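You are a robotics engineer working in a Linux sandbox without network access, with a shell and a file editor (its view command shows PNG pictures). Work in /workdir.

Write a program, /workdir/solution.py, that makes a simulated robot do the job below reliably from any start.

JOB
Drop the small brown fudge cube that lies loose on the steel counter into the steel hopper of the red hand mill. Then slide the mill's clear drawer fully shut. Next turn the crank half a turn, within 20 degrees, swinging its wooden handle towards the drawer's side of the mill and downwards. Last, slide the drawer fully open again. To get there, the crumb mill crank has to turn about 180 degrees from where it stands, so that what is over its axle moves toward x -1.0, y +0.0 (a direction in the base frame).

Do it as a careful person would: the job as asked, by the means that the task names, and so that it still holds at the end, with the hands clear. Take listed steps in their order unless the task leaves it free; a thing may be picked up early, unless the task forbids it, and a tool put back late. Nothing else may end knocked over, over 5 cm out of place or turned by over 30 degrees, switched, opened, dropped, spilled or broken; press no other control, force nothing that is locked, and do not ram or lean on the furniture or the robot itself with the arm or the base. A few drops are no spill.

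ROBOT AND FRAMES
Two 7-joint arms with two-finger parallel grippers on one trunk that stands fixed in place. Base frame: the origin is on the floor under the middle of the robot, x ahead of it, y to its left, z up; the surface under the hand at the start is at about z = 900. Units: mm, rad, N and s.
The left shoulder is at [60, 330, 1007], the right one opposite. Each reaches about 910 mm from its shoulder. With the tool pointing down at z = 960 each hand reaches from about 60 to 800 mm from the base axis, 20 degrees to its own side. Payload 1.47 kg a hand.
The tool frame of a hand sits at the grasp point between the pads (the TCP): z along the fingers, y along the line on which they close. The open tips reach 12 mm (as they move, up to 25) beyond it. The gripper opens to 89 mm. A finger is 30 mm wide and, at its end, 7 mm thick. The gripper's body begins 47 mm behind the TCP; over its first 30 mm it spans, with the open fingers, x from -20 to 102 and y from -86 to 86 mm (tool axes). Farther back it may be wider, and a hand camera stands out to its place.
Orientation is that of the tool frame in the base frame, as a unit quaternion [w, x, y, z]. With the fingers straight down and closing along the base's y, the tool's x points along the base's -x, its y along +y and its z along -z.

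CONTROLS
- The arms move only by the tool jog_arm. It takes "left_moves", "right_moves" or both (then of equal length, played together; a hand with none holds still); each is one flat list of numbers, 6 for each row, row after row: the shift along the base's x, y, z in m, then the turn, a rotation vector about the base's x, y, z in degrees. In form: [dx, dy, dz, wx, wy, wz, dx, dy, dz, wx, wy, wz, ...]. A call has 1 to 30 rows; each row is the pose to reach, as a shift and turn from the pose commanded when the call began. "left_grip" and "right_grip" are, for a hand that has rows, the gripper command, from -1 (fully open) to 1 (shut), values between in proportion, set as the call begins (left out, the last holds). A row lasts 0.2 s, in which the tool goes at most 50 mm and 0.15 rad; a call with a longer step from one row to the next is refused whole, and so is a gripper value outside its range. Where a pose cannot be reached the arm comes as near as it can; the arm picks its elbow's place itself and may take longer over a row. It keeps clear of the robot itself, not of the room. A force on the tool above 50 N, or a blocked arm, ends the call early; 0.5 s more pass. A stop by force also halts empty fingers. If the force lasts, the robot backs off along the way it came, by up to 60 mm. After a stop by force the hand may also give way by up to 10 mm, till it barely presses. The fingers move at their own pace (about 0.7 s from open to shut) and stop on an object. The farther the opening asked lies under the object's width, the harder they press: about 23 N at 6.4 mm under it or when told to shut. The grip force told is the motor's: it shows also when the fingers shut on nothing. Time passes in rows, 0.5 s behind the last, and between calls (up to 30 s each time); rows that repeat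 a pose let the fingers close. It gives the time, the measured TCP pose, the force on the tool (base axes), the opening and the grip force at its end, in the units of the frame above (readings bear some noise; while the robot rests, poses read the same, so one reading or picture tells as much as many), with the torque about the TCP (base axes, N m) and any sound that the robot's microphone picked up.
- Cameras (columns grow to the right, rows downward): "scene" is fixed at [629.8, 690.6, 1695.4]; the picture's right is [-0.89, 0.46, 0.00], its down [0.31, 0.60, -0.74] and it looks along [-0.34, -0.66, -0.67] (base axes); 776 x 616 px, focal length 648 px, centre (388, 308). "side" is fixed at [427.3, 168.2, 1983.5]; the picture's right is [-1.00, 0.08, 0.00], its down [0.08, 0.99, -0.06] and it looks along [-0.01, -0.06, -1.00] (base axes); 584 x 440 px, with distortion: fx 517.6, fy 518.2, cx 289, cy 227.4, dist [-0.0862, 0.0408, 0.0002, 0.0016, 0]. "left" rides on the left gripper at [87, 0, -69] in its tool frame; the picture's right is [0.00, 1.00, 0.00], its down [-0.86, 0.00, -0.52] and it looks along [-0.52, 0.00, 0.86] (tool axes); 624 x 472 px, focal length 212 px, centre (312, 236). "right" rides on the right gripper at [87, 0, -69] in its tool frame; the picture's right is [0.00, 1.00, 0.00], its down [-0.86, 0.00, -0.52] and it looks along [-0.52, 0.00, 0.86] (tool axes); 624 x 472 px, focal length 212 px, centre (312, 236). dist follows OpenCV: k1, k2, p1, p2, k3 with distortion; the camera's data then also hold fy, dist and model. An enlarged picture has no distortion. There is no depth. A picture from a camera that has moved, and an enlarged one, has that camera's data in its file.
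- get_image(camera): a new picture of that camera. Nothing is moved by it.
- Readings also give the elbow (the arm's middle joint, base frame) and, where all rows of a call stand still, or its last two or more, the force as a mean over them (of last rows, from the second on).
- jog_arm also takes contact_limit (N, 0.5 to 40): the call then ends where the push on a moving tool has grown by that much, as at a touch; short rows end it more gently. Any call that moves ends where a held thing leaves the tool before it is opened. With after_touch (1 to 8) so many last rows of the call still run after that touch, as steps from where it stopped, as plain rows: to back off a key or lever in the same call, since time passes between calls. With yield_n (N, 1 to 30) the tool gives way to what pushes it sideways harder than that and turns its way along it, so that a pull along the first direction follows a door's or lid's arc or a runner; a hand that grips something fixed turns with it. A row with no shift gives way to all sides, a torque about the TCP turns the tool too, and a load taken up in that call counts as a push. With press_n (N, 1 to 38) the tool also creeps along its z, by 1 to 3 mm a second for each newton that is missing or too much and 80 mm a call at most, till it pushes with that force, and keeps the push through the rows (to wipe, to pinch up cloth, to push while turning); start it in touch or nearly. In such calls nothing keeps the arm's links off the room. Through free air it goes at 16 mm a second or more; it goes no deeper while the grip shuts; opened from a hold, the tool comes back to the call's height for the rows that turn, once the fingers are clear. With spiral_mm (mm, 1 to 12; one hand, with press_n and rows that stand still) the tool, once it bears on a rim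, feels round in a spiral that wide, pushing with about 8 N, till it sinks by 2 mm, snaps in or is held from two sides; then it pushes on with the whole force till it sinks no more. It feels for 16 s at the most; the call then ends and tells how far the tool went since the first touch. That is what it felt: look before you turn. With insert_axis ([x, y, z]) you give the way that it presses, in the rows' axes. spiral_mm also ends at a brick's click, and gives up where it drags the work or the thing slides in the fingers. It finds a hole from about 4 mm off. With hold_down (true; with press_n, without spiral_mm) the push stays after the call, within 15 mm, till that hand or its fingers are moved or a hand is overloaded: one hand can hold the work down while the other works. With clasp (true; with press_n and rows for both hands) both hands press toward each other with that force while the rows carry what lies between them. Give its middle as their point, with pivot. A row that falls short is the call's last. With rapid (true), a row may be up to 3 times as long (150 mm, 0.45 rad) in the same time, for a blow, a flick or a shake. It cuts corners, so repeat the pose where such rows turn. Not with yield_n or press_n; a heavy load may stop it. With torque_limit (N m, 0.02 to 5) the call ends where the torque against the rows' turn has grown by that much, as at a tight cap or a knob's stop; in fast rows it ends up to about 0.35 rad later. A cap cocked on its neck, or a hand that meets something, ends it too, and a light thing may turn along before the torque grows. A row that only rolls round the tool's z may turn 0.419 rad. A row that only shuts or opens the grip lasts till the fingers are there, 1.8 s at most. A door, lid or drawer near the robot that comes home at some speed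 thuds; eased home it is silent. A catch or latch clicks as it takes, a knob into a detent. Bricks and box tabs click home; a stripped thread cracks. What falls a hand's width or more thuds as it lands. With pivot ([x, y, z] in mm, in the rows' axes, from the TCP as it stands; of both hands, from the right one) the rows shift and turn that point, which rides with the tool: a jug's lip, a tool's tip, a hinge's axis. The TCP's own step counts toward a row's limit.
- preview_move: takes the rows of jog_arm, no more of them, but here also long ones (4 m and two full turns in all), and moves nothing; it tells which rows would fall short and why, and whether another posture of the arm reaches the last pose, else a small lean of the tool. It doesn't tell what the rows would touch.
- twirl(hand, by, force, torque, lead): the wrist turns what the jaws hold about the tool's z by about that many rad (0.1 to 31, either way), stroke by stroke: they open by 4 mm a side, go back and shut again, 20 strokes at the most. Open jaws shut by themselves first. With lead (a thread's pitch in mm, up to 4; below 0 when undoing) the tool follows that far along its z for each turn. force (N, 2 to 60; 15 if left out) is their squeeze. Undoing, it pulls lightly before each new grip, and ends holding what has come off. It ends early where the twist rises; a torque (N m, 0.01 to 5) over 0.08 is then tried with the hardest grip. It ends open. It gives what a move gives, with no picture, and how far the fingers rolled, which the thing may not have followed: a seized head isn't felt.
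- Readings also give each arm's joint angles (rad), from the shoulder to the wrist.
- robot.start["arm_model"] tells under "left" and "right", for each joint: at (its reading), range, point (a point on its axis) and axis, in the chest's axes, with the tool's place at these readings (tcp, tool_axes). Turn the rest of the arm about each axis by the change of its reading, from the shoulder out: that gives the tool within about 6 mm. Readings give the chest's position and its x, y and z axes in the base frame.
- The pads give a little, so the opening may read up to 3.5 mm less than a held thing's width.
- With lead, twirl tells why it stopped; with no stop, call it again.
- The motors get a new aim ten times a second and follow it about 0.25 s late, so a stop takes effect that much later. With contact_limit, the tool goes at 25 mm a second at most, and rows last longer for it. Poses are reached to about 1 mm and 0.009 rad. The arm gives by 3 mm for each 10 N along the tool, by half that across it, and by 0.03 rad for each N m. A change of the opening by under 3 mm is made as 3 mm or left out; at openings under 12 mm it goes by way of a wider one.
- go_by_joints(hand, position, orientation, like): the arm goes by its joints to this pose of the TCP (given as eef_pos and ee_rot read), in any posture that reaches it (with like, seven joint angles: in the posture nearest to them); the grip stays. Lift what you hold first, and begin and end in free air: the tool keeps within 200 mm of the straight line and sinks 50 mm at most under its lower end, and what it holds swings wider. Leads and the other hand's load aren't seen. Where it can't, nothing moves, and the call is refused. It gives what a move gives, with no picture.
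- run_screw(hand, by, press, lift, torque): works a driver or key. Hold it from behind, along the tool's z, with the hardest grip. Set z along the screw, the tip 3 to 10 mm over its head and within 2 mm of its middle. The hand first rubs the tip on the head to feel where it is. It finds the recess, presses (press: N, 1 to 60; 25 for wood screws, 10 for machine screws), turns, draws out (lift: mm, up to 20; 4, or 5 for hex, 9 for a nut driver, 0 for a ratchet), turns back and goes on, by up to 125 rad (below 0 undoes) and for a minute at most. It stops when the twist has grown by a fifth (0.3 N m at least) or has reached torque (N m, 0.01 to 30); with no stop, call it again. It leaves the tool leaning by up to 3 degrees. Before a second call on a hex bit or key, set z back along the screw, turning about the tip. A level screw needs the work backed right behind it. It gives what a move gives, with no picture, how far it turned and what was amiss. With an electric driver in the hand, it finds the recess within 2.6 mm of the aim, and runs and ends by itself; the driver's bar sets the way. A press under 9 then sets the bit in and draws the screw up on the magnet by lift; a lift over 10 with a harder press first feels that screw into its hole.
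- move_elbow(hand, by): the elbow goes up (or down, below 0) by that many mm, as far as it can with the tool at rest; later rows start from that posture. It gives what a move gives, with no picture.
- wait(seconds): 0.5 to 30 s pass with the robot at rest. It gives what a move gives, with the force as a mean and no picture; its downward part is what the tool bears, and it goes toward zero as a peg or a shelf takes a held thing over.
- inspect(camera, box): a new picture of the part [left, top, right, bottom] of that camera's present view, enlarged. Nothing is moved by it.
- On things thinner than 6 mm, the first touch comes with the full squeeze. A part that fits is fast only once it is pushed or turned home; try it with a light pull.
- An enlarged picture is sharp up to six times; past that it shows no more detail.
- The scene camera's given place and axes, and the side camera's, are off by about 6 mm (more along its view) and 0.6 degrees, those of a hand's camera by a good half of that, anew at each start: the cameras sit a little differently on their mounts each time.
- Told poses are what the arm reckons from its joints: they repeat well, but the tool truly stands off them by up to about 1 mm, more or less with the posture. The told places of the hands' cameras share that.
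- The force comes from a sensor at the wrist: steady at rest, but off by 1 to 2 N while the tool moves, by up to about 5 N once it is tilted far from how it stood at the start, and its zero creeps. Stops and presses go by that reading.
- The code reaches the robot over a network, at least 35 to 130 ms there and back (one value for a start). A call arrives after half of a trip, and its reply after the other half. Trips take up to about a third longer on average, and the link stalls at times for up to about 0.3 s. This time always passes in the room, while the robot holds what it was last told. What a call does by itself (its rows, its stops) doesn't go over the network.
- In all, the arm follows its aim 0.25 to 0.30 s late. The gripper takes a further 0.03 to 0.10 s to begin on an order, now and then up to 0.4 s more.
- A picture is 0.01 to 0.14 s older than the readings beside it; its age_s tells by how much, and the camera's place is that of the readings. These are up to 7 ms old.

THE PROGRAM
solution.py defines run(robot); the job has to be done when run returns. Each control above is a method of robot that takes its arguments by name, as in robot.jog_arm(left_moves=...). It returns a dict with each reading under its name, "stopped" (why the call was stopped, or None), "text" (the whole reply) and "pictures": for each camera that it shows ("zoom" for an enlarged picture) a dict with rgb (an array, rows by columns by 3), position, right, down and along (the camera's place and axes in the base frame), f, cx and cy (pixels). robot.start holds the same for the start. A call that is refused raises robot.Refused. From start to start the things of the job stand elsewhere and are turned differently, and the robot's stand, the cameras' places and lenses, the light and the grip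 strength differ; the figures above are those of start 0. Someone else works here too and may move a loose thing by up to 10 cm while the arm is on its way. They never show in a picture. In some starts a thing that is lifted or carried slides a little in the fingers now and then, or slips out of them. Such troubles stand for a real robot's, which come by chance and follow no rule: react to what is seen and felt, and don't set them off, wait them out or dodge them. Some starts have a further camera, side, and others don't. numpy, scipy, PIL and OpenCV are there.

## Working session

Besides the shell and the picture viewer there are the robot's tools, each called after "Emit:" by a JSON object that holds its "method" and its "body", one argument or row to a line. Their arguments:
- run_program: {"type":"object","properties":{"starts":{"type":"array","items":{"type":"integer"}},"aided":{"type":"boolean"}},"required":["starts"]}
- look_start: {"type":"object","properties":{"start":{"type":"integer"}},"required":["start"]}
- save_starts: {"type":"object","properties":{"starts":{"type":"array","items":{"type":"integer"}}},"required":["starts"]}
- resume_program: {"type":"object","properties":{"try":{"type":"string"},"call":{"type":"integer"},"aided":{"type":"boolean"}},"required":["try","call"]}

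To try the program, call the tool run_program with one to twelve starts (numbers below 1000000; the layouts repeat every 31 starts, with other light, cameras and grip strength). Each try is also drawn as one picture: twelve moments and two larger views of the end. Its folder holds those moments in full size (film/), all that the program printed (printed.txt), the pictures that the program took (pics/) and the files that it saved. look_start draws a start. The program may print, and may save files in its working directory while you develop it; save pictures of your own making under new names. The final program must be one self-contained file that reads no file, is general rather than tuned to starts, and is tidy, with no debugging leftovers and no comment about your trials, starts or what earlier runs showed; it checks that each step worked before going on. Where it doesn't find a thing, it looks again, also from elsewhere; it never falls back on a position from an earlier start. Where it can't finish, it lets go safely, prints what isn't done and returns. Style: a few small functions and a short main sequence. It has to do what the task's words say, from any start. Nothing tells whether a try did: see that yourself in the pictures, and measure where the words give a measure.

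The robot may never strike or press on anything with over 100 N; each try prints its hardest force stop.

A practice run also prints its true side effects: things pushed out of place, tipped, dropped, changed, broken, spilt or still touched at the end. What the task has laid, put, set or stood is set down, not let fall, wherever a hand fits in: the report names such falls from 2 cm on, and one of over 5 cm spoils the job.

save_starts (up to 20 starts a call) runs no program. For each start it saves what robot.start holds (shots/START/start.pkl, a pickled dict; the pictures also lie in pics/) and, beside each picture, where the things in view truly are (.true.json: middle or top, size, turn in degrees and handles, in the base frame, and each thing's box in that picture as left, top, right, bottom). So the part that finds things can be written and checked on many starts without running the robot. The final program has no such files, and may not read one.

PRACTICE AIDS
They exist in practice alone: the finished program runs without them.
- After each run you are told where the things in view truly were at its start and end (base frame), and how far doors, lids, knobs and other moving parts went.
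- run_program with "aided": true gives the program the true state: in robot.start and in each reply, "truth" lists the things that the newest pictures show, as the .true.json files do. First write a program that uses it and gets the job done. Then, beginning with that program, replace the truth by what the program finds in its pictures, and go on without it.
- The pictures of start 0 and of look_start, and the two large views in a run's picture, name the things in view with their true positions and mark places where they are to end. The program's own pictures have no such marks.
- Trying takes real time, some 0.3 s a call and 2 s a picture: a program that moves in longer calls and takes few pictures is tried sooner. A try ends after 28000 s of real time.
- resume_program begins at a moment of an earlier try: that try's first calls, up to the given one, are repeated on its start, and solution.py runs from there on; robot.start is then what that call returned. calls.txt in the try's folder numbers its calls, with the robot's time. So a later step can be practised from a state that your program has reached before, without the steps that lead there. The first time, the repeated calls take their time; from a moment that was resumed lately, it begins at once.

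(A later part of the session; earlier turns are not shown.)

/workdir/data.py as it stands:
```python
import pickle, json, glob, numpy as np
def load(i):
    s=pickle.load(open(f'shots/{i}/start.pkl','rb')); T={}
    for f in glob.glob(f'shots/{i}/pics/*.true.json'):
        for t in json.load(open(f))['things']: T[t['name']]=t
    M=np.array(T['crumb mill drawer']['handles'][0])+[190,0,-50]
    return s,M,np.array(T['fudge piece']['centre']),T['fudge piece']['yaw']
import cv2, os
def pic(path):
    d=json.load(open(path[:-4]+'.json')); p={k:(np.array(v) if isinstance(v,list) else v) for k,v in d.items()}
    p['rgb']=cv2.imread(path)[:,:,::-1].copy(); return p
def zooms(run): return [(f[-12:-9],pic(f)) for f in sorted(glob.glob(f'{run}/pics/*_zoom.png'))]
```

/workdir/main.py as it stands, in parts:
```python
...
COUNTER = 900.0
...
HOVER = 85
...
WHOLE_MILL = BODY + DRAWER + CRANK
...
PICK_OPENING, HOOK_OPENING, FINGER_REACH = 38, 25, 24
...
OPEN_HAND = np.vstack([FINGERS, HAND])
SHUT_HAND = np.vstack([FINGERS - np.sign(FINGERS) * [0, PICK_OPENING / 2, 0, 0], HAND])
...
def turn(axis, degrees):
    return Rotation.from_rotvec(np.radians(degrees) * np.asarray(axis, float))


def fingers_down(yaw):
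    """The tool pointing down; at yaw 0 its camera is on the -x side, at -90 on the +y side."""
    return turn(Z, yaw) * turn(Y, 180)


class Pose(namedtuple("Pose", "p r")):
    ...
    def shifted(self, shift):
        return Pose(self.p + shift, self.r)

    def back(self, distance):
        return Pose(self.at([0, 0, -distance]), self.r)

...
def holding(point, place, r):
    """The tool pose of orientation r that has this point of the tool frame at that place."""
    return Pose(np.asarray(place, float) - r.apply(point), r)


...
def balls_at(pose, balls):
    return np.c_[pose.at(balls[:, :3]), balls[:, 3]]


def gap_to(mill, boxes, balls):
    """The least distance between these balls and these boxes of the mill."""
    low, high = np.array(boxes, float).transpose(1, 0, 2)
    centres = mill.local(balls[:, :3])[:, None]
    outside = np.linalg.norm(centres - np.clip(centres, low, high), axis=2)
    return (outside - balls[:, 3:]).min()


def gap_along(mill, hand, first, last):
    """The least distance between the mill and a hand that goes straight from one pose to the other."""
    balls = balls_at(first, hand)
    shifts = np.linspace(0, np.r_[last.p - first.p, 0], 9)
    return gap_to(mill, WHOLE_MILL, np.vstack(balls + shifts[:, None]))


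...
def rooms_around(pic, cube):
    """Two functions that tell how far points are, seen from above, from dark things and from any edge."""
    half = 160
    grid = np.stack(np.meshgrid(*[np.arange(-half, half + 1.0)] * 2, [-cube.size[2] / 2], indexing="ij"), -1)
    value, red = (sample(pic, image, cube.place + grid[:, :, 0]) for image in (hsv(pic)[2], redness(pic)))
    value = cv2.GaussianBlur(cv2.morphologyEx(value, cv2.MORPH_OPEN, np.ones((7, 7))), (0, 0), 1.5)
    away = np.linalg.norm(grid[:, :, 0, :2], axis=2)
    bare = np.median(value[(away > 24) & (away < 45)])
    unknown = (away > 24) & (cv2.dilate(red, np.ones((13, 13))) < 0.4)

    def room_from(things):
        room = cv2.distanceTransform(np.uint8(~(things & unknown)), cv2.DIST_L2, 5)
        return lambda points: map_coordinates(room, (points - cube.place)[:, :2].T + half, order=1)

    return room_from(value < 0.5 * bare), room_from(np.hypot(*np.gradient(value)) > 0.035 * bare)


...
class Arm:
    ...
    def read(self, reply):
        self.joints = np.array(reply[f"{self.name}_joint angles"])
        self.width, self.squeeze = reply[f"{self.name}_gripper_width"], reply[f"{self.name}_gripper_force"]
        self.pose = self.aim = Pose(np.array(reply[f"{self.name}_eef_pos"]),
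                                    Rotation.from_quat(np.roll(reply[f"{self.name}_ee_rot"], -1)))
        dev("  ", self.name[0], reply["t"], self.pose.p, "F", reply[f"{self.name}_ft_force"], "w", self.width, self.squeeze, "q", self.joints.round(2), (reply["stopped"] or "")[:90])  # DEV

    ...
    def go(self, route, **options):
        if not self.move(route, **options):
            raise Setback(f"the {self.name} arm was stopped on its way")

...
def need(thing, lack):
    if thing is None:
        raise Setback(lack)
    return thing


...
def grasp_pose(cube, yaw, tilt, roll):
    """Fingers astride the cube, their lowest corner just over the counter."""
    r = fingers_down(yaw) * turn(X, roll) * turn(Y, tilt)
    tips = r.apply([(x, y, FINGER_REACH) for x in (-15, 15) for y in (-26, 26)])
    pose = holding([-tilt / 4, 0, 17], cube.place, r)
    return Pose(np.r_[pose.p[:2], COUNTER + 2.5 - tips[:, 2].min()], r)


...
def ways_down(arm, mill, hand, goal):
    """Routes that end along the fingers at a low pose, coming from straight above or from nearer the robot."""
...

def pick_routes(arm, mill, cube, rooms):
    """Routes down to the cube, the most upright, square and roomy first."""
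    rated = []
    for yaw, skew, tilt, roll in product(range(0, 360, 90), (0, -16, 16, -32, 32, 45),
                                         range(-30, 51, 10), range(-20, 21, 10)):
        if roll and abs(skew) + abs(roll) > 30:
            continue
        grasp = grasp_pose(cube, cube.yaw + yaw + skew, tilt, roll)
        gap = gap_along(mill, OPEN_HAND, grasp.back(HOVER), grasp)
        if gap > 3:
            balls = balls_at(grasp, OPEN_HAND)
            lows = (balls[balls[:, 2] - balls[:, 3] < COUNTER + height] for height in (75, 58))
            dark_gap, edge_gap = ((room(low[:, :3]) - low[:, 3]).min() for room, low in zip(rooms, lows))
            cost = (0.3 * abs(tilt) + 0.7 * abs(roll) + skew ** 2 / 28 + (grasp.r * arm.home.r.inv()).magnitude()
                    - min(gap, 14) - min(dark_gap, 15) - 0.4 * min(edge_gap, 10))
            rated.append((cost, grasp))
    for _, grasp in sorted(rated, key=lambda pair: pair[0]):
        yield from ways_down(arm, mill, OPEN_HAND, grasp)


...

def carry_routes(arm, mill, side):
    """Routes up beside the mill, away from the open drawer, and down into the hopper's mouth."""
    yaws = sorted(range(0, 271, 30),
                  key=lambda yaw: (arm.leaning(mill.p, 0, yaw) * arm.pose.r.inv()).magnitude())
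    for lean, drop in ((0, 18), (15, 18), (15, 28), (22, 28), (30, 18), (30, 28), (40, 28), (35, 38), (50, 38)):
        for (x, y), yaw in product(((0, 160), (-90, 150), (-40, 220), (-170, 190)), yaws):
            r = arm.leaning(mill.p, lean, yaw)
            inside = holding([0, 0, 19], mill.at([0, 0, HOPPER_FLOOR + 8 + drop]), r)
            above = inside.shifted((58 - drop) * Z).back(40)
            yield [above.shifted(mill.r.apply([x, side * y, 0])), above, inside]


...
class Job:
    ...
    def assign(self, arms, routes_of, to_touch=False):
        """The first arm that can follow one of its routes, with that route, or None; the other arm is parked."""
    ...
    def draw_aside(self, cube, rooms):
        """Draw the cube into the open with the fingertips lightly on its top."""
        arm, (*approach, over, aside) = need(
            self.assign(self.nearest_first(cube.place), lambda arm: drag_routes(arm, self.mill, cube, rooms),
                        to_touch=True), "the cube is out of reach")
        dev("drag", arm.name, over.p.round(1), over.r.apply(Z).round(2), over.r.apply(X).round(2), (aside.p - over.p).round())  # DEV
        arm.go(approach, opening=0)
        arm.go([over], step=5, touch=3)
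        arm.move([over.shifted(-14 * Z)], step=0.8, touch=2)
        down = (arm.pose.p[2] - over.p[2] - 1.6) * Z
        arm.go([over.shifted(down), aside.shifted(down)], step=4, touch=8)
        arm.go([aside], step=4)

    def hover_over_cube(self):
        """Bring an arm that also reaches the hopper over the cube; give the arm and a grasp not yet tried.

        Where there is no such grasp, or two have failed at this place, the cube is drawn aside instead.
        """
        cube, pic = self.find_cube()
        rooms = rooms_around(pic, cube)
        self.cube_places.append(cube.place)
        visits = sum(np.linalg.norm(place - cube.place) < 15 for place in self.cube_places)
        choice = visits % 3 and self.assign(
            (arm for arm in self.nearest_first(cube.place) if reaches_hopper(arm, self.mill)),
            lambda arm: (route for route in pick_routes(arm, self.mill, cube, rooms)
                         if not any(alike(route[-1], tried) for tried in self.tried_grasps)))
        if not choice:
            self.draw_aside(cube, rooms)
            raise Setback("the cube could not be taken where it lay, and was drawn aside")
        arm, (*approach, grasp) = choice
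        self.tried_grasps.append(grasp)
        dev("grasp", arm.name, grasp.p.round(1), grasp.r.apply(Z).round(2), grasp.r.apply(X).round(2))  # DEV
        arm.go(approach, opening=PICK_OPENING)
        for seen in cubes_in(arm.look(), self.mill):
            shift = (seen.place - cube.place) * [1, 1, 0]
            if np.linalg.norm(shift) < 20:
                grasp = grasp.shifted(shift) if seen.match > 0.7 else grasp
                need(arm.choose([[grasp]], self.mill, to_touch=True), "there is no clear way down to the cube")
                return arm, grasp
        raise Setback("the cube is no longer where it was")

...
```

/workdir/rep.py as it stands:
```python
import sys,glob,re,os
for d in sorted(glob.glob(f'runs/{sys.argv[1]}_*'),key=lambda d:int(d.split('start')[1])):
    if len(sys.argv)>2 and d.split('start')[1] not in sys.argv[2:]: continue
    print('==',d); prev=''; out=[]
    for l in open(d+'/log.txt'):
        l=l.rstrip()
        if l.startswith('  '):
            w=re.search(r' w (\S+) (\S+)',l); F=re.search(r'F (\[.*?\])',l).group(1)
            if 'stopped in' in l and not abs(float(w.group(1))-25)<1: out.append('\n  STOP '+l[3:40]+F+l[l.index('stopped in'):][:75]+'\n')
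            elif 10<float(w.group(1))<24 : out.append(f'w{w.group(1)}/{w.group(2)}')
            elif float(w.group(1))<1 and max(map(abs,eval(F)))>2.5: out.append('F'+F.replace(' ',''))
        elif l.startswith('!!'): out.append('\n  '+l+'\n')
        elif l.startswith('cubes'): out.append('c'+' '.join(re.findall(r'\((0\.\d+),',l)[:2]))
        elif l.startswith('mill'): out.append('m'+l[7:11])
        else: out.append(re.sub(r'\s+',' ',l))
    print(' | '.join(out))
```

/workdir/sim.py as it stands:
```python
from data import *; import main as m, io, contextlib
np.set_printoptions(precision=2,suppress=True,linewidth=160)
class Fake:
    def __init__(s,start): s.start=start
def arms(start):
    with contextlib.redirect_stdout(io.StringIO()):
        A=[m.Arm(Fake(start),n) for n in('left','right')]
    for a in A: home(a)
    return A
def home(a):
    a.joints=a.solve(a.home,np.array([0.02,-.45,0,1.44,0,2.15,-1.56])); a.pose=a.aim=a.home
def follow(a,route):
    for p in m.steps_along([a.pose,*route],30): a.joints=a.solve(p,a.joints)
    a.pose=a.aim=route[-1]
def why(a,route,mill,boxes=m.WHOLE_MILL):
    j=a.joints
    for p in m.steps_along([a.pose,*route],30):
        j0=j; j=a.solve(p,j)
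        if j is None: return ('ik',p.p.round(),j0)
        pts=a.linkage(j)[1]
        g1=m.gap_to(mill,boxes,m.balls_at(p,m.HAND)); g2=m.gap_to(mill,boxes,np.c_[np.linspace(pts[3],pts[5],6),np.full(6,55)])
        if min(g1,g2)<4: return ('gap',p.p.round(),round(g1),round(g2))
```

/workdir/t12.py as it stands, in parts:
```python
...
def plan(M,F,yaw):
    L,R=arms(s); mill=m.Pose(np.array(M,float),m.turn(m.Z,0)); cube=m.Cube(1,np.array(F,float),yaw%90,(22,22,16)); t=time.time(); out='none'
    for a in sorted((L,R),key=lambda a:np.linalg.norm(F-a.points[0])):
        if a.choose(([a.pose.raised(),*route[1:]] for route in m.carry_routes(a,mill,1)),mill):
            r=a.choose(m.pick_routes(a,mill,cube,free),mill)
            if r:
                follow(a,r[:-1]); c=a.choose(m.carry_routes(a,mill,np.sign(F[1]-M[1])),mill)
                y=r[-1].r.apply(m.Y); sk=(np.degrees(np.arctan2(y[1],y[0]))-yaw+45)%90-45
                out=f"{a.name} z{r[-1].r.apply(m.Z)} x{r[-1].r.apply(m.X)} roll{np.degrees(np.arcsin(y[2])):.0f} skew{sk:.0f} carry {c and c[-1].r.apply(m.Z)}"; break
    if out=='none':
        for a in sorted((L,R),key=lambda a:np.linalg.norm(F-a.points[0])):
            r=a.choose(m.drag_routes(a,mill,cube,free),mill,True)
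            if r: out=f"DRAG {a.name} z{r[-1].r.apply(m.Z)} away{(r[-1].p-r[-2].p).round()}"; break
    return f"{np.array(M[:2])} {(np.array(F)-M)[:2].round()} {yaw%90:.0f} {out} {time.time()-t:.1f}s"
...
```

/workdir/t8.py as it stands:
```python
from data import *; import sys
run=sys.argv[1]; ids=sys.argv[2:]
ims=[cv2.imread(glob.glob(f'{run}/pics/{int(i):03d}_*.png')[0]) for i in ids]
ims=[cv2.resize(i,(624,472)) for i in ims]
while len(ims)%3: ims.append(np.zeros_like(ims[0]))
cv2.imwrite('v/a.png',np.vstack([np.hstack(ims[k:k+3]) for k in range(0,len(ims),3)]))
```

View /workdir/v/a.png

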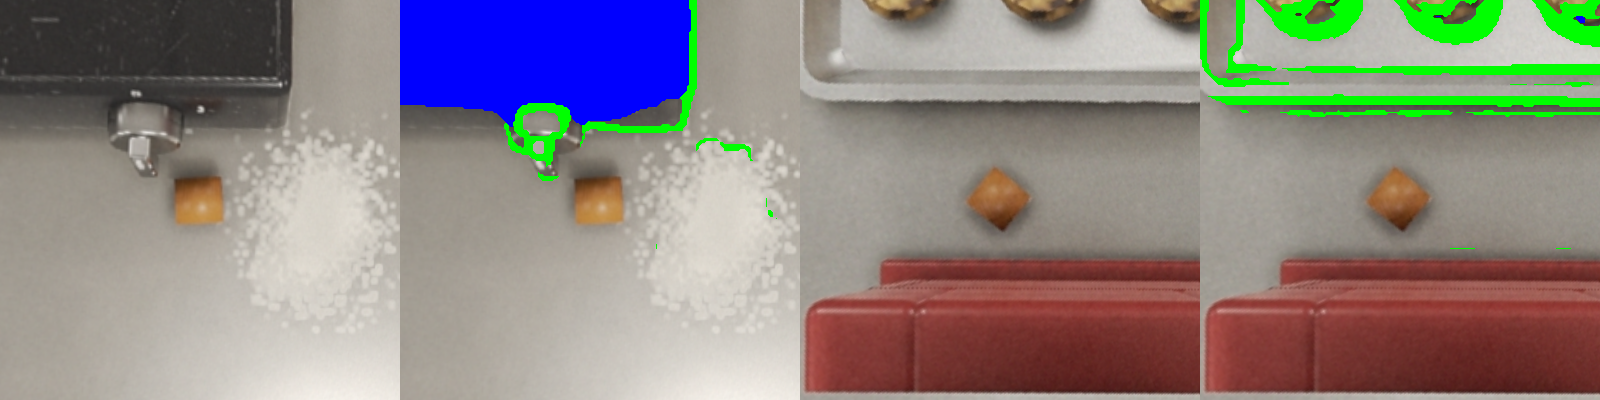

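```bash
cd /workdir && python - <<'E'
s=open('main.py').read()
def rep(a,b):
    global s
    assert s.count(a)==1,(s.count(a),a)
    s=s.replace(a,b)
rep('''    """Two functions that tell how far points are, seen from above, from dark things and from any edge."""''',
'''    """Two functions that tell how far points are, seen from above, from solid things and from any edge.

    An edge may be just a shadow or a stain; dark things and what sticks out of them count as solid.
    """''')
rep('''    def room_from(things):
        room = cv2.distanceTransform(np.uint8(~(things & unknown)), cv2.DIST_L2, 5)
        return lambda points: map_coordinates(room, (points - cube.place)[:, :2].T + half, order=1)

    return room_from(value < 0.5 * bare), room_from(np.hypot(*np.gradient(value)) > 0.035 * bare)
''','''    def distances(things):
        return cv2.distanceTransform(np.uint8(~(things & unknown)), cv2.DIST_L2, 5)

    def lookup(room):
        return lambda points: map_coordinates(room, (points - cube.place)[:, :2].T + half, order=1, mode="nearest")

    dark, edges = value < 0.5 * bare, np.hypot(*np.gradient(value)) > 0.035 * bare
    return lookup(distances(dark | edges & (distances(dark) < 35))), lookup(distances(edges))
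''')
a=s.index('def pick_routes'); b=s.index('def carry_routes')
s=s[:a]+'''def roominess(mill_gap, balls, rooms):
    """A score for the room round the hand, and how far its low parts keep from solid things."""
    lows = (balls[balls[:, 2] - balls[:, 3] < COUNTER + height] for height in (75, 58))
    solid_gap, edge_gap = ((room(low[:, :3]) - low[:, 3]).min() for room, low in zip(rooms, lows))
    return min(mill_gap, 14) + min(solid_gap, 15) + 0.4 * min(edge_gap, 10), solid_gap


def cheapest_first(rated):
    return [pose for _, pose in sorted(rated, key=lambda pair: pair[0])]


def pick_routes(arm, mill, cube, rooms, margin):
    """Routes down to the cube that keep this margin from solid things, the most upright, square and roomy first."""
    rated = []
    for yaw, skew, tilt, roll in product(range(0, 360, 90), (0, -16, 16, -32, 32, 45),
                                         range(-30, 51, 10), range(-20, 21, 10)):
        if roll and abs(skew) + abs(roll) > 30:
            continue
        grasp = grasp_pose(cube, cube.yaw + yaw + skew, tilt, roll)
        gap = gap_along(mill, OPEN_HAND, grasp.back(HOVER), grasp)
        room, solid_gap = roominess(gap, balls_at(grasp, OPEN_HAND), rooms)
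        if gap > 3 and solid_gap > margin:
            twist = (grasp.r * arm.home.r.inv()).magnitude()
            rated.append((0.3 * abs(tilt) + 0.7 * abs(roll) + skew ** 2 / 28 + twist - room, grasp))
    for grasp in cheapest_first(rated):
        yield from ways_down(arm, mill, OPEN_HAND, grasp)


def roomy_shifts(arm, mill, cube, rooms):
    """The few short shifts over the counter that give the cube the most room, best towards the shoulder."""
    def room_at(place):
        return min(gap_to(mill, WHOLE_MILL, np.c_[[place], 0]), 45, *(room([place])[0] for room in rooms))

    shifts = [turn(Z, bearing).apply(45 * X) for bearing in range(0, 360, 30)]
    return sorted(shifts, key=lambda shift: 0.1 * np.linalg.norm(cube.place + shift - arm.points[0]) - sum(
        room_at(cube.place + part * shift) for part in (0.6, 1, 1.4)))[:5]


def drag_routes(arm, mill, cube, rooms):
    """Routes on which the shut fingertips come down in the open and reach in just over the cube's top."""
    leans = [(0, 0), *product(range(10, 51, 10), range(0, 360, 30))]
    for away, outward in product(roomy_shifts(arm, mill, cube, rooms), (0, 0.1)):
        rated = []
        for (lean, bearing), yaw in product(leans, range(0, 360, 15)):
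            r = turn(Z, bearing) * turn(Y, lean) * fingers_down(yaw)
            lowest = np.sign(r.inv().apply(-Z).round(2)) * [15, 7, FINGER_REACH]
            touch = holding(lowest, cube.place + outward * away + cube.size[2] / 2 * Z, r)
            aside = touch.shifted(away)
            gap = min(gap_along(mill, SHUT_HAND, aside, end) for end in (touch, aside.back(HOVER)))
            if gap > 4:
                rated.append((0.3 * lean - roominess(gap, balls_at(touch, SHUT_HAND), rooms)[0], touch.shifted(8 * Z)))
        for over in cheapest_first(rated):
            yield from ([*route, over] for route in ways_down(arm, mill, SHUT_HAND, over.shifted(away)))


'''+s[b:]
rep('arm, (*approach, over, aside) = need(','arm, (top, high, hover, aside, over) = need(')
rep('''        arm.go(approach, opening=0)
        arm.go([over], step=5, touch=3)
''','''        arm.go([top, high, hover], opening=0)
        arm.go([aside, over], step=5, touch=3)
''')
rep('''        arm.go([aside], step=4)
''','''        arm.go([aside], step=4)
        arm.go([hover, high])
''')
rep('''        Where there is no such grasp, or two have failed at this place, the cube is drawn aside instead.
''','''        Where there is no such grasp, or two have failed at this place, the cube is drawn aside instead.
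        What still looks solid beside the cube after several attempts is left to the sense of touch.
''')
rep('''        choice = visits % 3 and self.assign(''','''        margin = 3 if len(self.cube_places) < 5 else -np.inf
        choice = visits % 3 and self.assign(''')
rep('pick_routes(arm, self.mill, cube, rooms)\n','pick_routes(arm, self.mill, cube, rooms, margin)\n')
open('main.py','w').write(s)
t=open('t12.py').read().replace('m.pick_routes(a,mill,cube,free)','m.pick_routes(a,mill,cube,free,3)').replace("away{(r[-1].p-r[-2].p).round()}","x{r[-1].r.apply(m.X)} away{(r[-2].p-r[-1].p).round()}")
open('t12.py','w').write(t)
E
nproc
cat > t24.py <<'E'
from t12 import *
if __name__=='__main__':
    M=np.array([float(sys.argv[1]),float(sys.argv[2]),900.])
    jobs=[(M,M+[x,y,8],51) for x in (96,103,109,116,130) for y in (0,20,32,50,77,100)]
    with Pool(4) as p:
        for r in p.starmap(plan,jobs): print(r)
E
time python t24.py 580 120
```

```text
2
[580. 120.] [96.  0.] 51 none 23.7s
[580. 120.] [96. 20.] 51 DRAG left z[-0.   -0.77 -0.64] x[ 0.97 -0.17  0.2 ] away[39. 22.  0.] 5.4s
[580. 120.] [96. 32.] 51 DRAG left z[-0.   -0.77 -0.64] x[ 0.97 -0.17  0.2 ] away[45.  0.  0.] 3.2s
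[580. 120.] [96. 50.] 51 DRAG left z[-0.   -0.64 -0.77] x[ 0.97 -0.2   0.17] away[45.  0.  0.] 3.0s
[580. 120.] [96. 77.] 51 DRAG left z[-0.   -0.64 -0.77] x[ 0.97 -0.2   0.17] away[45.  0.  0.] 3.2s
[580. 120.] [ 96. 100.] 51 left z[-0.09 -0.37 -0.93] x[ 0.64  0.69 -0.34] roll10 skew-0 carry [ 0.24 -0.1  -0.97] 3.6s
[580. 120.] [103.   0.] 51 none 25.1s
[580. 120.] [103.  20.] 51 DRAG left z[-0.   -0.77 -0.64] x[ 0.97 -0.17  0.2 ] away[39. 22.  0.] 3.2s
[580. 120.] [103.  32.] 51 DRAG left z[-0.   -0.64 -0.77] x[ 0.97 -0.2   0.17] away[39. 22.  0.] 3.0s
[580. 120.] [103.  50.] 51 DRAG left z[-0.   -0.5  -0.87] x[ 0.97 -0.22  0.13] away[39. 22.  0.] 3.1s
[580. 120.] [103.  77.] 51 DRAG left z[-0.   -0.64 -0.77] x[ 0.97 -0.2   0.17] away[39. 22.  0.] 3.3s
[580. 120.] [103. 100.] 51 left z[-0.09 -0.37 -0.93] x[ 0.64  0.69 -0.34] roll10 skew-0 carry [ 0.24 -0.1  -0.97] 3.7s
[580. 120.] [109.   0.] 51 DRAG left z[-0.   -0.77 -0.64] x[ 0.87 -0.32  0.38] away[22. 39.  0.] 6.7s
[580. 120.] [109.  20.] 51 DRAG left z[-0.   -0.77 -0.64] x[ 0.97 -0.17  0.2 ] away[39. 22.  0.] 3.2s
[580. 120.] [109.  32.] 51 DRAG left z[-0.   -0.64 -0.77] x[ 0.97 -0.2   0.17] away[39. 22.  0.] 3.3s
[580. 120.] [109.  50.] 51 DRAG left z[-0.   -0.64 -0.77] x[ 0.97 -0.2   0.17] away[39. 22.  0.] 3.3s
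[580. 120.] [109.  77.] 51 left z[-0.08 -0.57 -0.81] x[ 0.68  0.57 -0.47] roll20 skew-0 carry [ 0.24 -0.1  -0.97] 3.9s
[580. 120.] [109. 100.] 51 left z[-0.09 -0.37 -0.93] x[ 0.64  0.69 -0.34] roll10 skew-0 carry [ 0.24 -0.1  -0.97] 3.6s
[580. 120.] [116.   0.] 51 DRAG left z[-0.   -0.77 -0.64] x[ 0.87 -0.32  0.38] away[22. 39.  0.] 3.5s
[580. 120.] [116.  20.] 51 DRAG left z[-0.   -0.77 -0.64] x[ 0.87 -0.32  0.38] away[22. 39.  0.] 3.4s
[580. 120.] [116.  32.] 51 DRAG left z[-0.   -0.64 -0.77] x[ 0.87 -0.38  0.32] away[22. 39.  0.] 3.3s
[580. 120.] [116.  50.] 51 left z[-0.09 -0.76 -0.64] x[-0.08 -0.64  0.77] roll0 skew32 carry [ 0.24 -0.1  -0.97] 3.8s
[580. 120.] [116.  77.] 51 left z[ 0.03 -0.47 -0.88] x[ 0.68  0.66 -0.32] roll20 skew-0 carry [ 0.24 -0.1  -0.97] 3.6s
[580. 120.] [116. 100.] 51 left z[-0.09 -0.37 -0.93] x[ 0.64  0.69 -0.34] roll10 skew-0 carry [ 0.24 -0.1  -0.97] 3.5s
[580. 120.] [130.   0.] 51 DRAG left z[-0.   -0.64 -0.77] x[ 0.71 -0.54  0.45] away[ 0. 45.  0.] 3.5s
[580. 120.] [130.  20.] 51 DRAG left z[-0.   -0.5  -0.87] x[ 0.71 -0.61  0.35] away[ 0. 45.  0.] 3.2s
[580. 120.] [130.  32.] 51 DRAG left z[-0.   -0.5  -0.87] x[ 0.71 -0.61  0.35] away[ 0. 45.  0.] 3.4s
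[580. 120.] [130.  50.] 51 left z[-0.09 -0.76 -0.64] x[-0.08 -0.64  0.77] roll0 skew32 carry [ 0.24 -0.1  -0.97] 3.4s
[580. 120.] [130.  77.] 51 left z[ 0.06 -0.47 -0.88] x[ 0.8  -0.5   0.32] roll20 skew0 carry [ 0.24 -0.1  -0.97] 2.1s
[580. 120.] [130. 100.] 51 left z[ 0.03 -0.24 -0.97] x[ 0.78 -0.6   0.17] roll10 skew0 carry [ 0.24 -0.1  -0.97] 1.6s
real	0m39.077s
user	1m14.755s
sys	0m0.067s
```

Emit:
{"method": "save_starts", "body": {
  "starts": [21,22,23,24,25,26,27,28,29,30]
}}

```text
shots/21: start.pkl, pics/000_scene.true.json, pics/000_right.true.json, pics/000_left.true.json, pics/000_side.true.json
shots/22: start.pkl, pics/000_scene.true.json, pics/000_right.true.json, pics/000_left.true.json, pics/000_side.true.json
shots/23: start.pkl, pics/000_scene.true.json, pics/000_right.true.json, pics/000_left.true.json, pics/000_side.true.json
shots/24: start.pkl, pics/000_scene.true.json, pics/000_right.true.json, pics/000_left.true.json, pics/000_side.true.json
shots/25: start.pkl, pics/000_scene.true.json, pics/000_right.true.json, pics/000_left.true.json, pics/000_side.true.json
shots/26: start.pkl, pics/000_scene.true.json, pics/000_right.true.json, pics/000_left.true.json, pics/000_side.true.json
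shots/27: start.pkl, pics/000_scene.true.json, pics/000_right.true.json, pics/000_left.true.json, pics/000_side.true.json
shots/28: start.pkl, pics/000_scene.true.json, pics/000_right.true.json, pics/000_left.true.json, pics/000_side.true.json
shots/29: start.pkl, pics/000_scene.true.json, pics/000_right.true.json, pics/000_left.true.json, pics/000_side.true.json
shots/30: start.pkl, pics/000_scene.true.json, pics/000_right.true.json, pics/000_left.true.json, pics/000_side.true.json
```

```bash
cd /workdir && rm -f log.txt && cp main.py solution.py && awk 'length>118' solution.py | grep -v '# DEV'
```

```text
                rated.append((0.3 * lean - roominess(gap, balls_at(touch, SHUT_HAND), rooms)[0], touch.shifted(8 * Z)))
```

Emit:
{"method": "run_program", "body": {
  "starts": [22,21,30]
}}

```text
start 22: the program ran to its end; ended at 172 s after 75 calls; force stops 0; side effects: none; picture: runs/034_start22/film.png
truly, at the start (base frame, mm): fudge piece middle [689.0, 152.0, 908.0], turned -129.0 degrees; crumb mill hopper top [580.0, 120.0, 1065.0], turned -90.0 degrees; crumb mill drawer middle [476.0, 120.0, 939.0], slid to 90.0 (shut 0.0, open 90.0); crumb mill crank middle [580.0, 107.0, 1036.0], turned to 0.0 degrees (shut 0.0, open 360.0)
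truly, at the end (base frame, mm): fudge piece middle [561.0, 131.0, 1071.0], turned -90.0 degrees; crumb mill hopper top [580.0, 120.0, 1065.0], turned -90.0 degrees; crumb mill drawer middle [476.0, 120.0, 939.0], slid to 90.0 (shut 0.0, open 90.0); crumb mill crank middle [581.0, 107.0, 1024.0], turned to 186.8 degrees (shut 0.0, open 360.0); juice beaker middle [478.0, -250.0, 937.0], turned -180.0 degrees; citrus press lever middle [715.0, -440.0, 1280.0], turned to 80.0 degrees (shut 80.0, open 0.0); induction plate heat dial middle [539.0, 440.0, 937.0], turned to 210.0 degrees (shut 210.0, open 0.0)
truly, parts that move: crumb mill drawer slides from 0 (shut) to 90 (open) mm: 90 at the start, -0 to 90 on the way, 90 at the end; crumb mill crank turns from 0 (shut) to 360 (open) degrees: 0 at the start, 0 to 186.8 on the way, 186.8 at the end; induction plate heat dial turns from 210 (shut) to 0 (open) degrees: 210 at the start, 210 to 210 on the way, 210 at the end; citrus press lever turns from 80 (shut) to 0 (open) degrees: 80 at the start, 80 to 80 on the way, 80 at the end; whisk drawer slides from 0 (shut) to 595 (open) mm: 0 at the start, 0 to 0 on the way, 0 at the end
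feed_hopper: the cube could not be taken where it lay, and was drawn aside
Done.

start 21: the program ran to its end; ended at 160 s after 75 calls; force stops 0; side effects: none; picture: runs/034_start21/film.png
truly, at the start (base frame, mm): fudge piece middle [460.0, 318.0, 908.0], turned 93.0 degrees; crumb mill hopper top [530.0, 20.0, 1065.0], turned -90.0 degrees; crumb mill drawer middle [426.0, 20.0, 939.0], slid to 90.0 (shut 0.0, open 90.0); crumb mill crank middle [530.0, 6.0, 1036.0], turned to 0.0 degrees (shut 0.0, open 360.0); crumb mill middle [530.0, 20.0, 1017.0], turned -90.0 degrees
truly, at the end (base frame, mm): fudge piece middle [555.0, 10.0, 1071.0], turned 0.0 degrees; crumb mill hopper top [530.0, 20.0, 1065.0], turned -90.0 degrees; crumb mill drawer middle [426.0, 20.0, 939.0], slid to 90.0 (shut 0.0, open 90.0); crumb mill crank middle [530.0, 6.0, 1024.0], turned to 184.4 degrees (shut 0.0, open 360.0); juice beaker middle [428.0, -350.0, 937.0], turned 180.0 degrees; induction plate heat dial middle [489.0, 340.0, 937.0], turned to 210.0 degrees (shut 210.0, open 0.0); citrus press lever middle [665.0, -540.0, 1280.0], turned to 80.0 degrees (shut 80.0, open 0.0)
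truly, parts that move: crumb mill drawer slides from 0 (shut) to 90 (open) mm: 90 at the start, -0 to 90 on the way, 90 at the end; crumb mill crank turns from 0 (shut) to 360 (open) degrees: 0 at the start, 0 to 184.4 on the way, 184.4 at the end; induction plate heat dial turns from 210 (shut) to 0 (open) degrees: 210 at the start, 210 to 210 on the way, 210 at the end; citrus press lever turns from 80 (shut) to 0 (open) degrees: 80 at the start, 80 to 80 on the way, 80 at the end; sugar cupboard door turns from 0 (shut) to 110 (open) degrees: 0 at the start, 0 to 0 on the way, 0 at the end; whisk drawer slides from 0 (shut) to 595 (open) mm: 0 at the start, 0 to 0 on the way, 0 at the end
feed_hopper: the cube could not be taken where it lay, and was drawn aside
Done.

start 30: the program ran to its end; ended at 168 s after 75 calls; force stops 0; side effects: none; picture: runs/034_start30/film.png
truly, at the start (base frame, mm): fudge piece middle [406.0, 145.0, 908.0], turned 107.0 degrees; crumb mill hopper top [580.0, 70.0, 1065.0], turned -90.0 degrees; crumb mill drawer middle [476.0, 70.0, 939.0], slid to 90.0 (shut 0.0, open 90.0); crumb mill crank middle [580.0, 56.0, 1036.0], turned to 0.0 degrees (shut 0.0, open 360.0)
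truly, at the end (base frame, mm): fudge piece middle [595.0, 57.0, 1072.0], turned 180.0 degrees; crumb mill hopper top [580.0, 70.0, 1065.0], turned -90.0 degrees; crumb mill drawer middle [476.0, 70.0, 939.0], slid to 89.9 (shut 0.0, open 90.0); crumb mill crank middle [580.0, 56.0, 1024.0], turned to 183.0 degrees (shut 0.0, open 360.0); juice beaker middle [478.0, -300.0, 937.0], turned 180.0 degrees; induction plate heat dial middle [539.0, 390.0, 937.0], turned to 210.0 degrees (shut 210.0, open 0.0); citrus press lever middle [715.0, -490.0, 1280.0], turned to 80.0 degrees (shut 80.0, open 0.0)
truly, parts that move: crumb mill drawer slides from 0 (shut) to 90 (open) mm: 90 at the start, -0 to 90 on the way, 89.9 at the end; crumb mill crank turns from 0 (shut) to 360 (open) degrees: 0 at the start, 0 to 183 on the way, 183 at the end; induction plate heat dial turns from 210 (shut) to 0 (open) degrees: 210 at the start, 210 to 210 on the way, 210 at the end; citrus press lever turns from 80 (shut) to 0 (open) degrees: 80 at the start, 80 to 80 on the way, 80 at the end; sugar cupboard door turns from 0 (shut) to 110 (open) degrees: 0 at the start, 0 to 0 on the way, 0 at the end; whisk drawer slides from 0 (shut) to 595 (open) mm: 0 at the start, 0 to 0 on the way, 0 at the end
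feed_hopper: the cube could not be taken where it lay, and was drawn aside
Done.
```

```bash
cd /workdir && python rep.py 034 && grep -A8 '^drag' runs/034_start22/log.txt | cut -c1-230; ls runs/034_start22/pics/*.png | xargs -n1 basename | tr '\n' ' '
```

```text
== runs/034_start21
m0.34 | c0.82 0.52 | c0.79 0.68 | c0.78 0.67 | c0.92 | drag left [448.1 310.3 949.5] [-0. -0.17 -0.98] [ 0.97 0.25 -0.04] [-39. 22. 0.] | 
  STOP l 27.2 [449.3 310.4 941.5] F [-0.1, 0[-0.1, 0.0, 0.7]stopped in row 13 (left hand): the force on the tool changed by as much as 
 | F[0.9,-0.6,3.1] | 
  !! feed_hopper: the cube could not be taken where it lay, and was drawn aside
 | m0.34 | c0.86 0.52 | c0.84 | c | c0.92 | grasp left [423.6 340. 930.7] [ 0.02 -0.17 -0.98] [ 0.99 0.14 -0. ] | c0.65 | carry [ 530.2 16.2 1119.4] [ 0.22 -0.14 -0.97] [ 0.97 -0.05 0.22] | w22.3/6.2 | w22.3/5.5 | w22.3/6.0 | hopper 830 | m0.35 | touch -4.1 | touch -4.0 | drawer miss -4.0 | m0.33 | crank 0.76 4 | F[1.0,0.5,2.8] | crank 0.77 184 | m0.33 | touch 0.8 | touch 0.4 | drawer miss 0.4
== runs/034_start22
m0.34 | c0.87 0.38 | c0.58 0.57 | c0.41 | c0.94 0.35 | drag left [708.9 158.2 949.2] [-0. -0.64 -0.77] [ 0.97 -0.2 0.17] [ 0. 45. 0.] | 
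  STOP l 30.9 [709.3 157.5 940.1] F [0.1, -0[0.1, -0.2, 1.1]stopped in row 16 (left hand): the force on the tool changed by as much as 
 | F[0.8,-1.4,3.1] | 
  !! feed_hopper: the cube could not be taken where it lay, and was drawn aside
 | m0.36 | c0.88 0.4 | c0.6 0.26 | c | c0.94 0.37 | grasp left [692.8 189.7 930.5] [-0.07 -0.64 -0.77] [-0.08 -0.76 0.64] | c0.92 0.37 | carry [ 576.7 120.6 1119.4] [ 0.24 -0.1 -0.97] [ 0.59 -0.78 0.22] | 
  STOP l 66.3 [692.7 190.5 930.5] F [0.1, -0[0.1, -0.1, 0.3]stopped in row 3 (left hand): the held thing left the tool; the commanded p
 | hopper 637 | m0.35 | touch 0.1 | touch -0.6 | drawer miss -0.6 | m0.35 | crank 0.86 4 | F[1.9,0.7,2.9] | crank 0.88 184 | m0.35 | touch 0.6 | touch -0.1 | drawer miss -0.1
== runs/034_start30
m0.34 | c0.85 0.26 | c0.7 0.6 | c0.83 0.71 | c0.93 | drag left [407.2 150.1 946.9] [-0. -0.64 -0.77] [ 1. -0. 0.] [ 0. 45. 0.] | 
  STOP l 30.5 [407.5 149.8 937.6] F [-1.1, -[-1.1, -0.1, 0.1]stopped in row 15 (left hand): the force on the tool changed by as much as 
 | F[-1.2,-1.1,3.1] | 
  !! feed_hopper: the cube could not be taken where it lay, and was drawn aside
 | m0.36 | c0.87 0.31 | c0.88 0.27 | c0.61 | c0.93 | grasp left [407. 184.5 932.9] [-0.12 -0.21 -0.97] [ 0.95 0.24 -0.17] | c0.74 | carry [ 575.5 67.3 1119.4] [ 0.23 -0.12 -0.97] [0.97 0.07 0.22] | w22.8/3.7 | w22.3/3.3 | w22.3/3.4 | hopper 564 | m0.35 | touch 0.4 | touch 0.5 | drawer miss 0.5 | m0.35 | crank 0.81 2 | crank 0.79 182 | m0.35 | touch 0.5 | touch -0.5 | drawer miss -0.5
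drag left [708.9 158.2 949.2] [-0.   -0.64 -0.77] [ 0.97 -0.2   0.17] [ 0. 45.  0.]
   l 20.1 [ 708.7  257.3 1014.3] F [0.0, -0.3, -0.2] w 0.0 22.4 q [-0.16  0.69  0.06  1.06  0.65  1.5  -0.46] 
   l 27.1 [708.5 157.9 949.4] F [0.0, -0.2, 0.4] w 0.0 23.0 q [-0.02  0.69  0.1   1.26  0.67  1.23 -0.45] 
   l 30.9 [709.3 157.5 940.1] F [0.1, -0.2, 1.1] w 0.0 22.7 q [-0.02  0.7   0.1   1.26  0.67  1.22 -0.46] stopped in row 16 (left hand): the force on the tool changed by as much as was asked; the 
   l 34.1 [709.  203.3 940.2] F [0.8, -1.4, 3.1] w 0.0 22.5 q [-0.09  0.71  0.1   1.25  0.67  1.28 -0.51] 
   l 35.3 [708.4 203.3 948.8] F [0.1, -0.1, 0.3] w 0.0 22.6 q [-0.09  0.7   0.09  1.24  0.67  1.3  -0.49] 
   l 38.5 [ 559.   257.2 1189.7] F [0.0, -0.4, 0.3] w 0.0 23.2 q [-0.25  0.14  0.07  1.38  0.68  1.73 -0.36] 
!! feed_hopper: the cube could not be taken where it lay, and was drawn aside
   l 40.7 [ 299.5  329.6 1300. ] F [0.2, -0.3, 0.2] w 0.0 22.9 q [ 0.01 -0.45 -0.    1.44 -0.    2.15 -1.57] 
000_left.png 000_right.png 000_scene.png 000_side.png 005_zoom.png 010_zoom.png 023_zoom.png 024_scene.png 025_left.png 026_right.png 031_zoom.png 033_zoom.png 047_zoom.png 051_zoom.png 067_zoom.png 069_zoom.png 080_zoom.png 084_zoom.png 
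```

View /workdir/runs/034_start22/film.png

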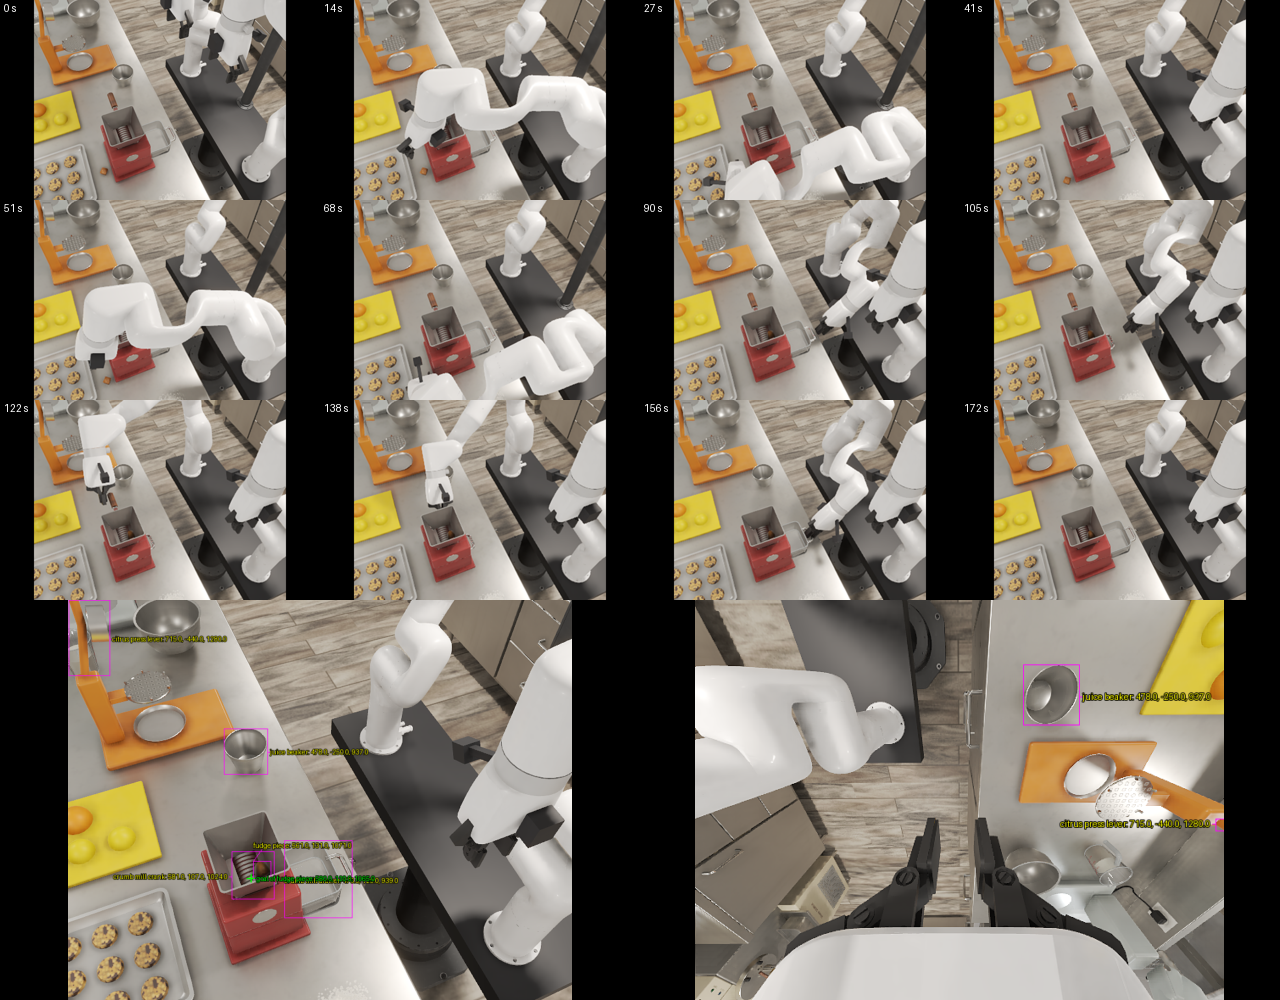

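```bash
cd /workdir && grep -A12 '^grasp' runs/034_start22/log.txt | cut -c1-250; python t8.py runs/034_start22 31 33 47
```

```text
grasp left [692.8 189.7 930.5] [-0.07 -0.64 -0.77] [-0.08 -0.76  0.64]
   l 55.9 [698.2 244.6 995.5] F [0.2, -0.2, -0.1] w 38.0 0.0 q [-0.19  0.73  0.14  1.06  0.59  1.52 -1.82] 
cubes [(0.92, [692.0, 187.0, 908.0], 52, 22), (0.37, [805.0, 134.0, 911.0], 144, 16), (0.36, [801.0, 66.0, 908.0], 0, 22)]
carry [ 576.7  120.6 1119.4] [ 0.24 -0.1  -0.97] [ 0.59 -0.78  0.22]
   l 61.9 [692.6 190.3 930.2] F [0.1, 0.0, 0.2] w 38.0 0.0 q [-0.12  0.71  0.17  1.27  0.61  1.3  -1.86] 
   l 63.5 [692.7 190.5 930.4] F [0.0, -0.3, 0.6] w 29.5 1.4 q [-0.12  0.71  0.17  1.27  0.61  1.3  -1.86] 
   l 64.7 [692.7 190.5 930.4] F [0.0, -0.2, 0.4] w 33.1 0.1 q [-0.12  0.71  0.17  1.27  0.61  1.3  -1.86] 
   l 66.3 [692.7 190.5 930.5] F [0.1, -0.1, 0.3] w 38.0 0.0 q [-0.12  0.71  0.17  1.27  0.61  1.3  -1.86] stopped in row 3 (left hand): the held thing left the tool; the commanded pose is now the 
   l 67.8 [692.7 190.5 930.6] F [-0.1, -0.2, 0.4] w 28.4 8.9 q [-0.12  0.71  0.17  1.27  0.61  1.3  -1.86] 
   l 72.6 [ 567.3  124.4 1188. ] F [0.1, 0.0, 0.0] w 28.1 9.8 q [ 0.15  0.09  0.26  1.38 -0.02  1.41 -0.51] 
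   l 76.0 [ 576.6  121.3 1119.7] F [-0.1, 0.0, 0.1] w 28.1 8.9 q [ 0.14  0.07  0.25  1.61 -0.02  1.21 -0.52] 
   l 77.4 [ 576.6  121.3 1119.8] F [0.0, 0.1, 0.2] w 36.4 0.1 q [ 0.14  0.07  0.25  1.61 -0.02  1.21 -0.52] 
   l 78.4 [ 566.3  124.6 1188.1] F [0.4, 0.0, -0.1] w 36.4 0.0 q [ 0.15  0.08  0.26  1.39 -0.02  1.41 -0.51] 
```

View /workdir/v/a.png

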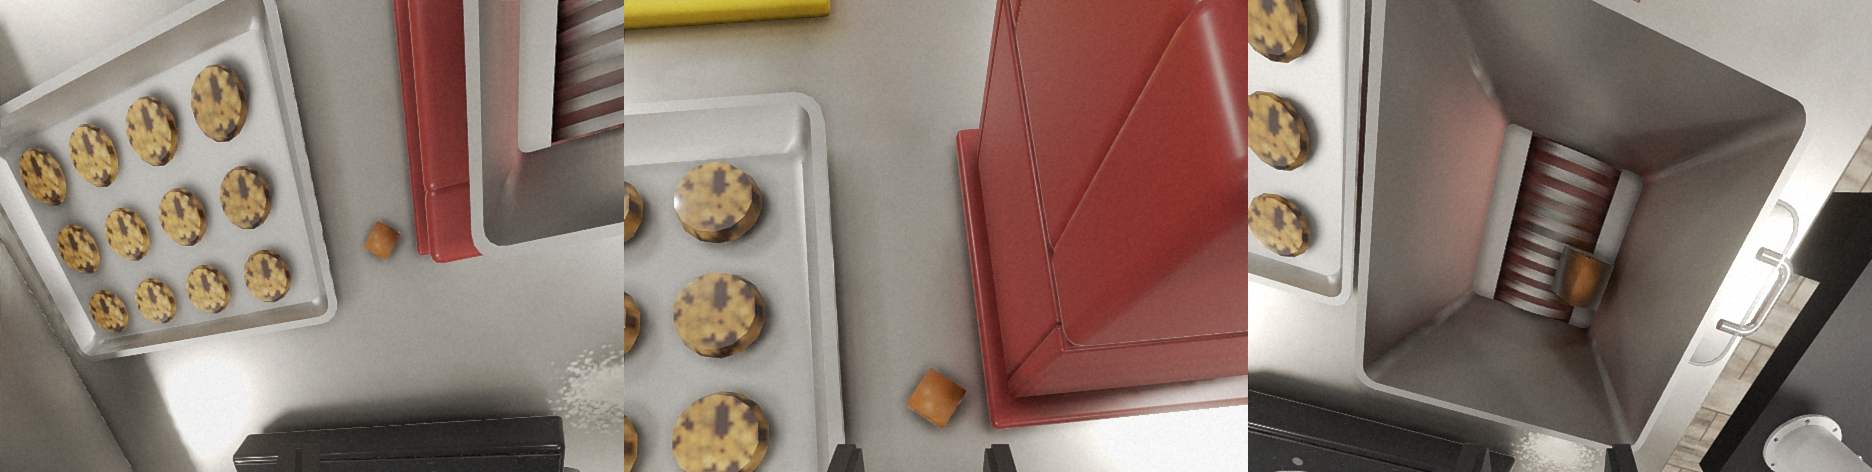

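```bash
cd /workdir && grep -h 'left the tool' runs/*/log.txt | sed 's/ q \[.*\] / /' | cut -c1-120 | tail -22; echo; python - <<'E'
import glob,re,numpy as np
out=[]
for f in sorted(glob.glob('runs/0[1-3][0-9]_*/log.txt')):
    if int(f[5:8])<13: continue
    L=open(f).read().split('\n'); best=0; on=False
    for l in L:
        if l.startswith('carry'): on=True
        elif l.startswith(('hopper','!!')): on=False
        elif on and l.startswith('  '):
            w=re.search(r' w (\S+) (\S+)',l)
            if float(w.group(1))>10: best=max(best,float(w.group(2)))
    out.append((best,f[5:-8]))
print(len(out),np.percentile([b for b,_ in out],[10,50,90,100]),sorted(out)[-12:])
E
```

```text
   l 107.2 [420.7 454.3 926.8] F [0.3, 0.3, 0.0] w 30.4 2.1 stopped in row 3 (left hand): the held thing left the tool; 
   l 200.1 [415.2 451.  935.6] F [1.3, 1.0, 2.0] w 22.1 0.7 stopped in row 3 (left hand): the held thing left the tool; 
   l 163.6 [369.3 366.3 936.3] F [-1.1, -0.2, 1.7] w 20.9 0.3 stopped in row 3 (left hand): the held thing left the tool
   l 32.4 [383.3 198.9 926.8] F [-0.1, 0.0, 0.1] w 21.2 1.7 stopped in row 3 (left hand): the held thing left the tool; 
   l 36.1 [383.3 198.9 926.8] F [0.1, 0.0, 0.1] w 20.5 1.5 stopped in row 3 (left hand): the held thing left the tool; t
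   l 27.0 [374.9 176.5 928.7] F [-0.1, 0.1, -0.5] w 21.3 2.7 stopped in row 3 (left hand): the held thing left the tool;
   l 33.1 [727.7 281.8 928.6] F [-0.2, -0.1, 0.0] w 20.7 0.9 stopped in row 3 (left hand): the held thing left the tool;
   l 24.4 [405.2 171.7 934.1] F [0.1, -0.6, 0.6] w 23.1 2.0 stopped in row 3 (left hand): the held thing left the tool; 
   l 24.6 [ 405.2  193.8 1058.4] F [0.2, -0.3, 0.1] w 21.6 0.1 stopped in row 7 (left hand): the held thing left the too
   l 30.1 [628.9 219.5 925.9] F [0.2, -0.2, 0.2] w 21.3 0.6 stopped in row 3 (left hand): the held thing left the tool; 
   l 33.3 [628.9 219.5 925.8] F [0.0, -0.2, 0.3] w 20.7 2.5 stopped in row 3 (left hand): the held thing left the tool; 
   l 32.2 [466.1 173.5 930.4] F [-0.5, 0.2, 0.2] w 20.8 1.4 stopped in row 3 (left hand): the held thing left the tool; 
   l 132.5 [361.1 364.7 931.1] F [-1.1, -0.5, 1.1] w 30.0 1.0 stopped in row 3 (left hand): the held thing left the tool
   l 196.9 [365.2 364.7 925.9] F [0.4, 0.1, 0.2] w 25.6 0.0 stopped in row 3 (left hand): the held thing left the tool; 
   l 163.0 [386.6 213.2 929.8] F [-0.8, 0.9, 0.2] w 29.1 1.9 stopped in row 3 (left hand): the held thing left the tool;
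   r 32.0 [ 706.8  -73.3 1007.1] F [-0.3, 0.1, 0.5] w 20.8 0.1 stopped in row 4 (right hand): the held thing left the to
   r 89.2 [803.2 -77.5 933.4] F [0.1, -0.3, 0.1] w 23.2 0.1 stopped in row 3 (right hand): the held thing left the tool;
   l 32.9 [ 511.9  220.5 1110.3] F [-0.4, -0.3, -0.2] w 21.2 0.0 stopped in row 10 (left hand): the held thing left the 
   l 29.6 [ 506.2  188.9 1122.2] F [0.3, -0.1, 0.4] w 19.5 0.1 stopped in row 11 (left hand): the held thing left the to
   l 64.8 [ 566.9  185.6 1136.2] F [0.5, 0.1, -0.5] w 19.5 0.1 stopped in row 16 (left hand): the held thing left the to
   l 150.8 [ 781.2  191.2 1008.7] F [0.6, 0.0, 0.0] w 14.4 0.0 stopped in row 5 (left hand): the held thing left the too
   l 66.3 [692.7 190.5 930.5] F [0.1, -0.1, 0.3] w 38.0 0.0 stopped in row 3 (left hand): the held thing left the tool; 

89 [ 2.78  4.2   6.1  13.4 ] [(5.9, '026_start999999'), (6.0, '025_start162'), (6.1, '014_start38'), (6.1, '024_start102'), (6.2, '025_start124'), (6.2, '034_start21'), (6.3, '022_start69'), (6.3, '026_start34567'), (6.5, '024_start103'), (6.8, '027_start999999'), (9.8, '034_start22'), (13.4, '017_start63')]
```

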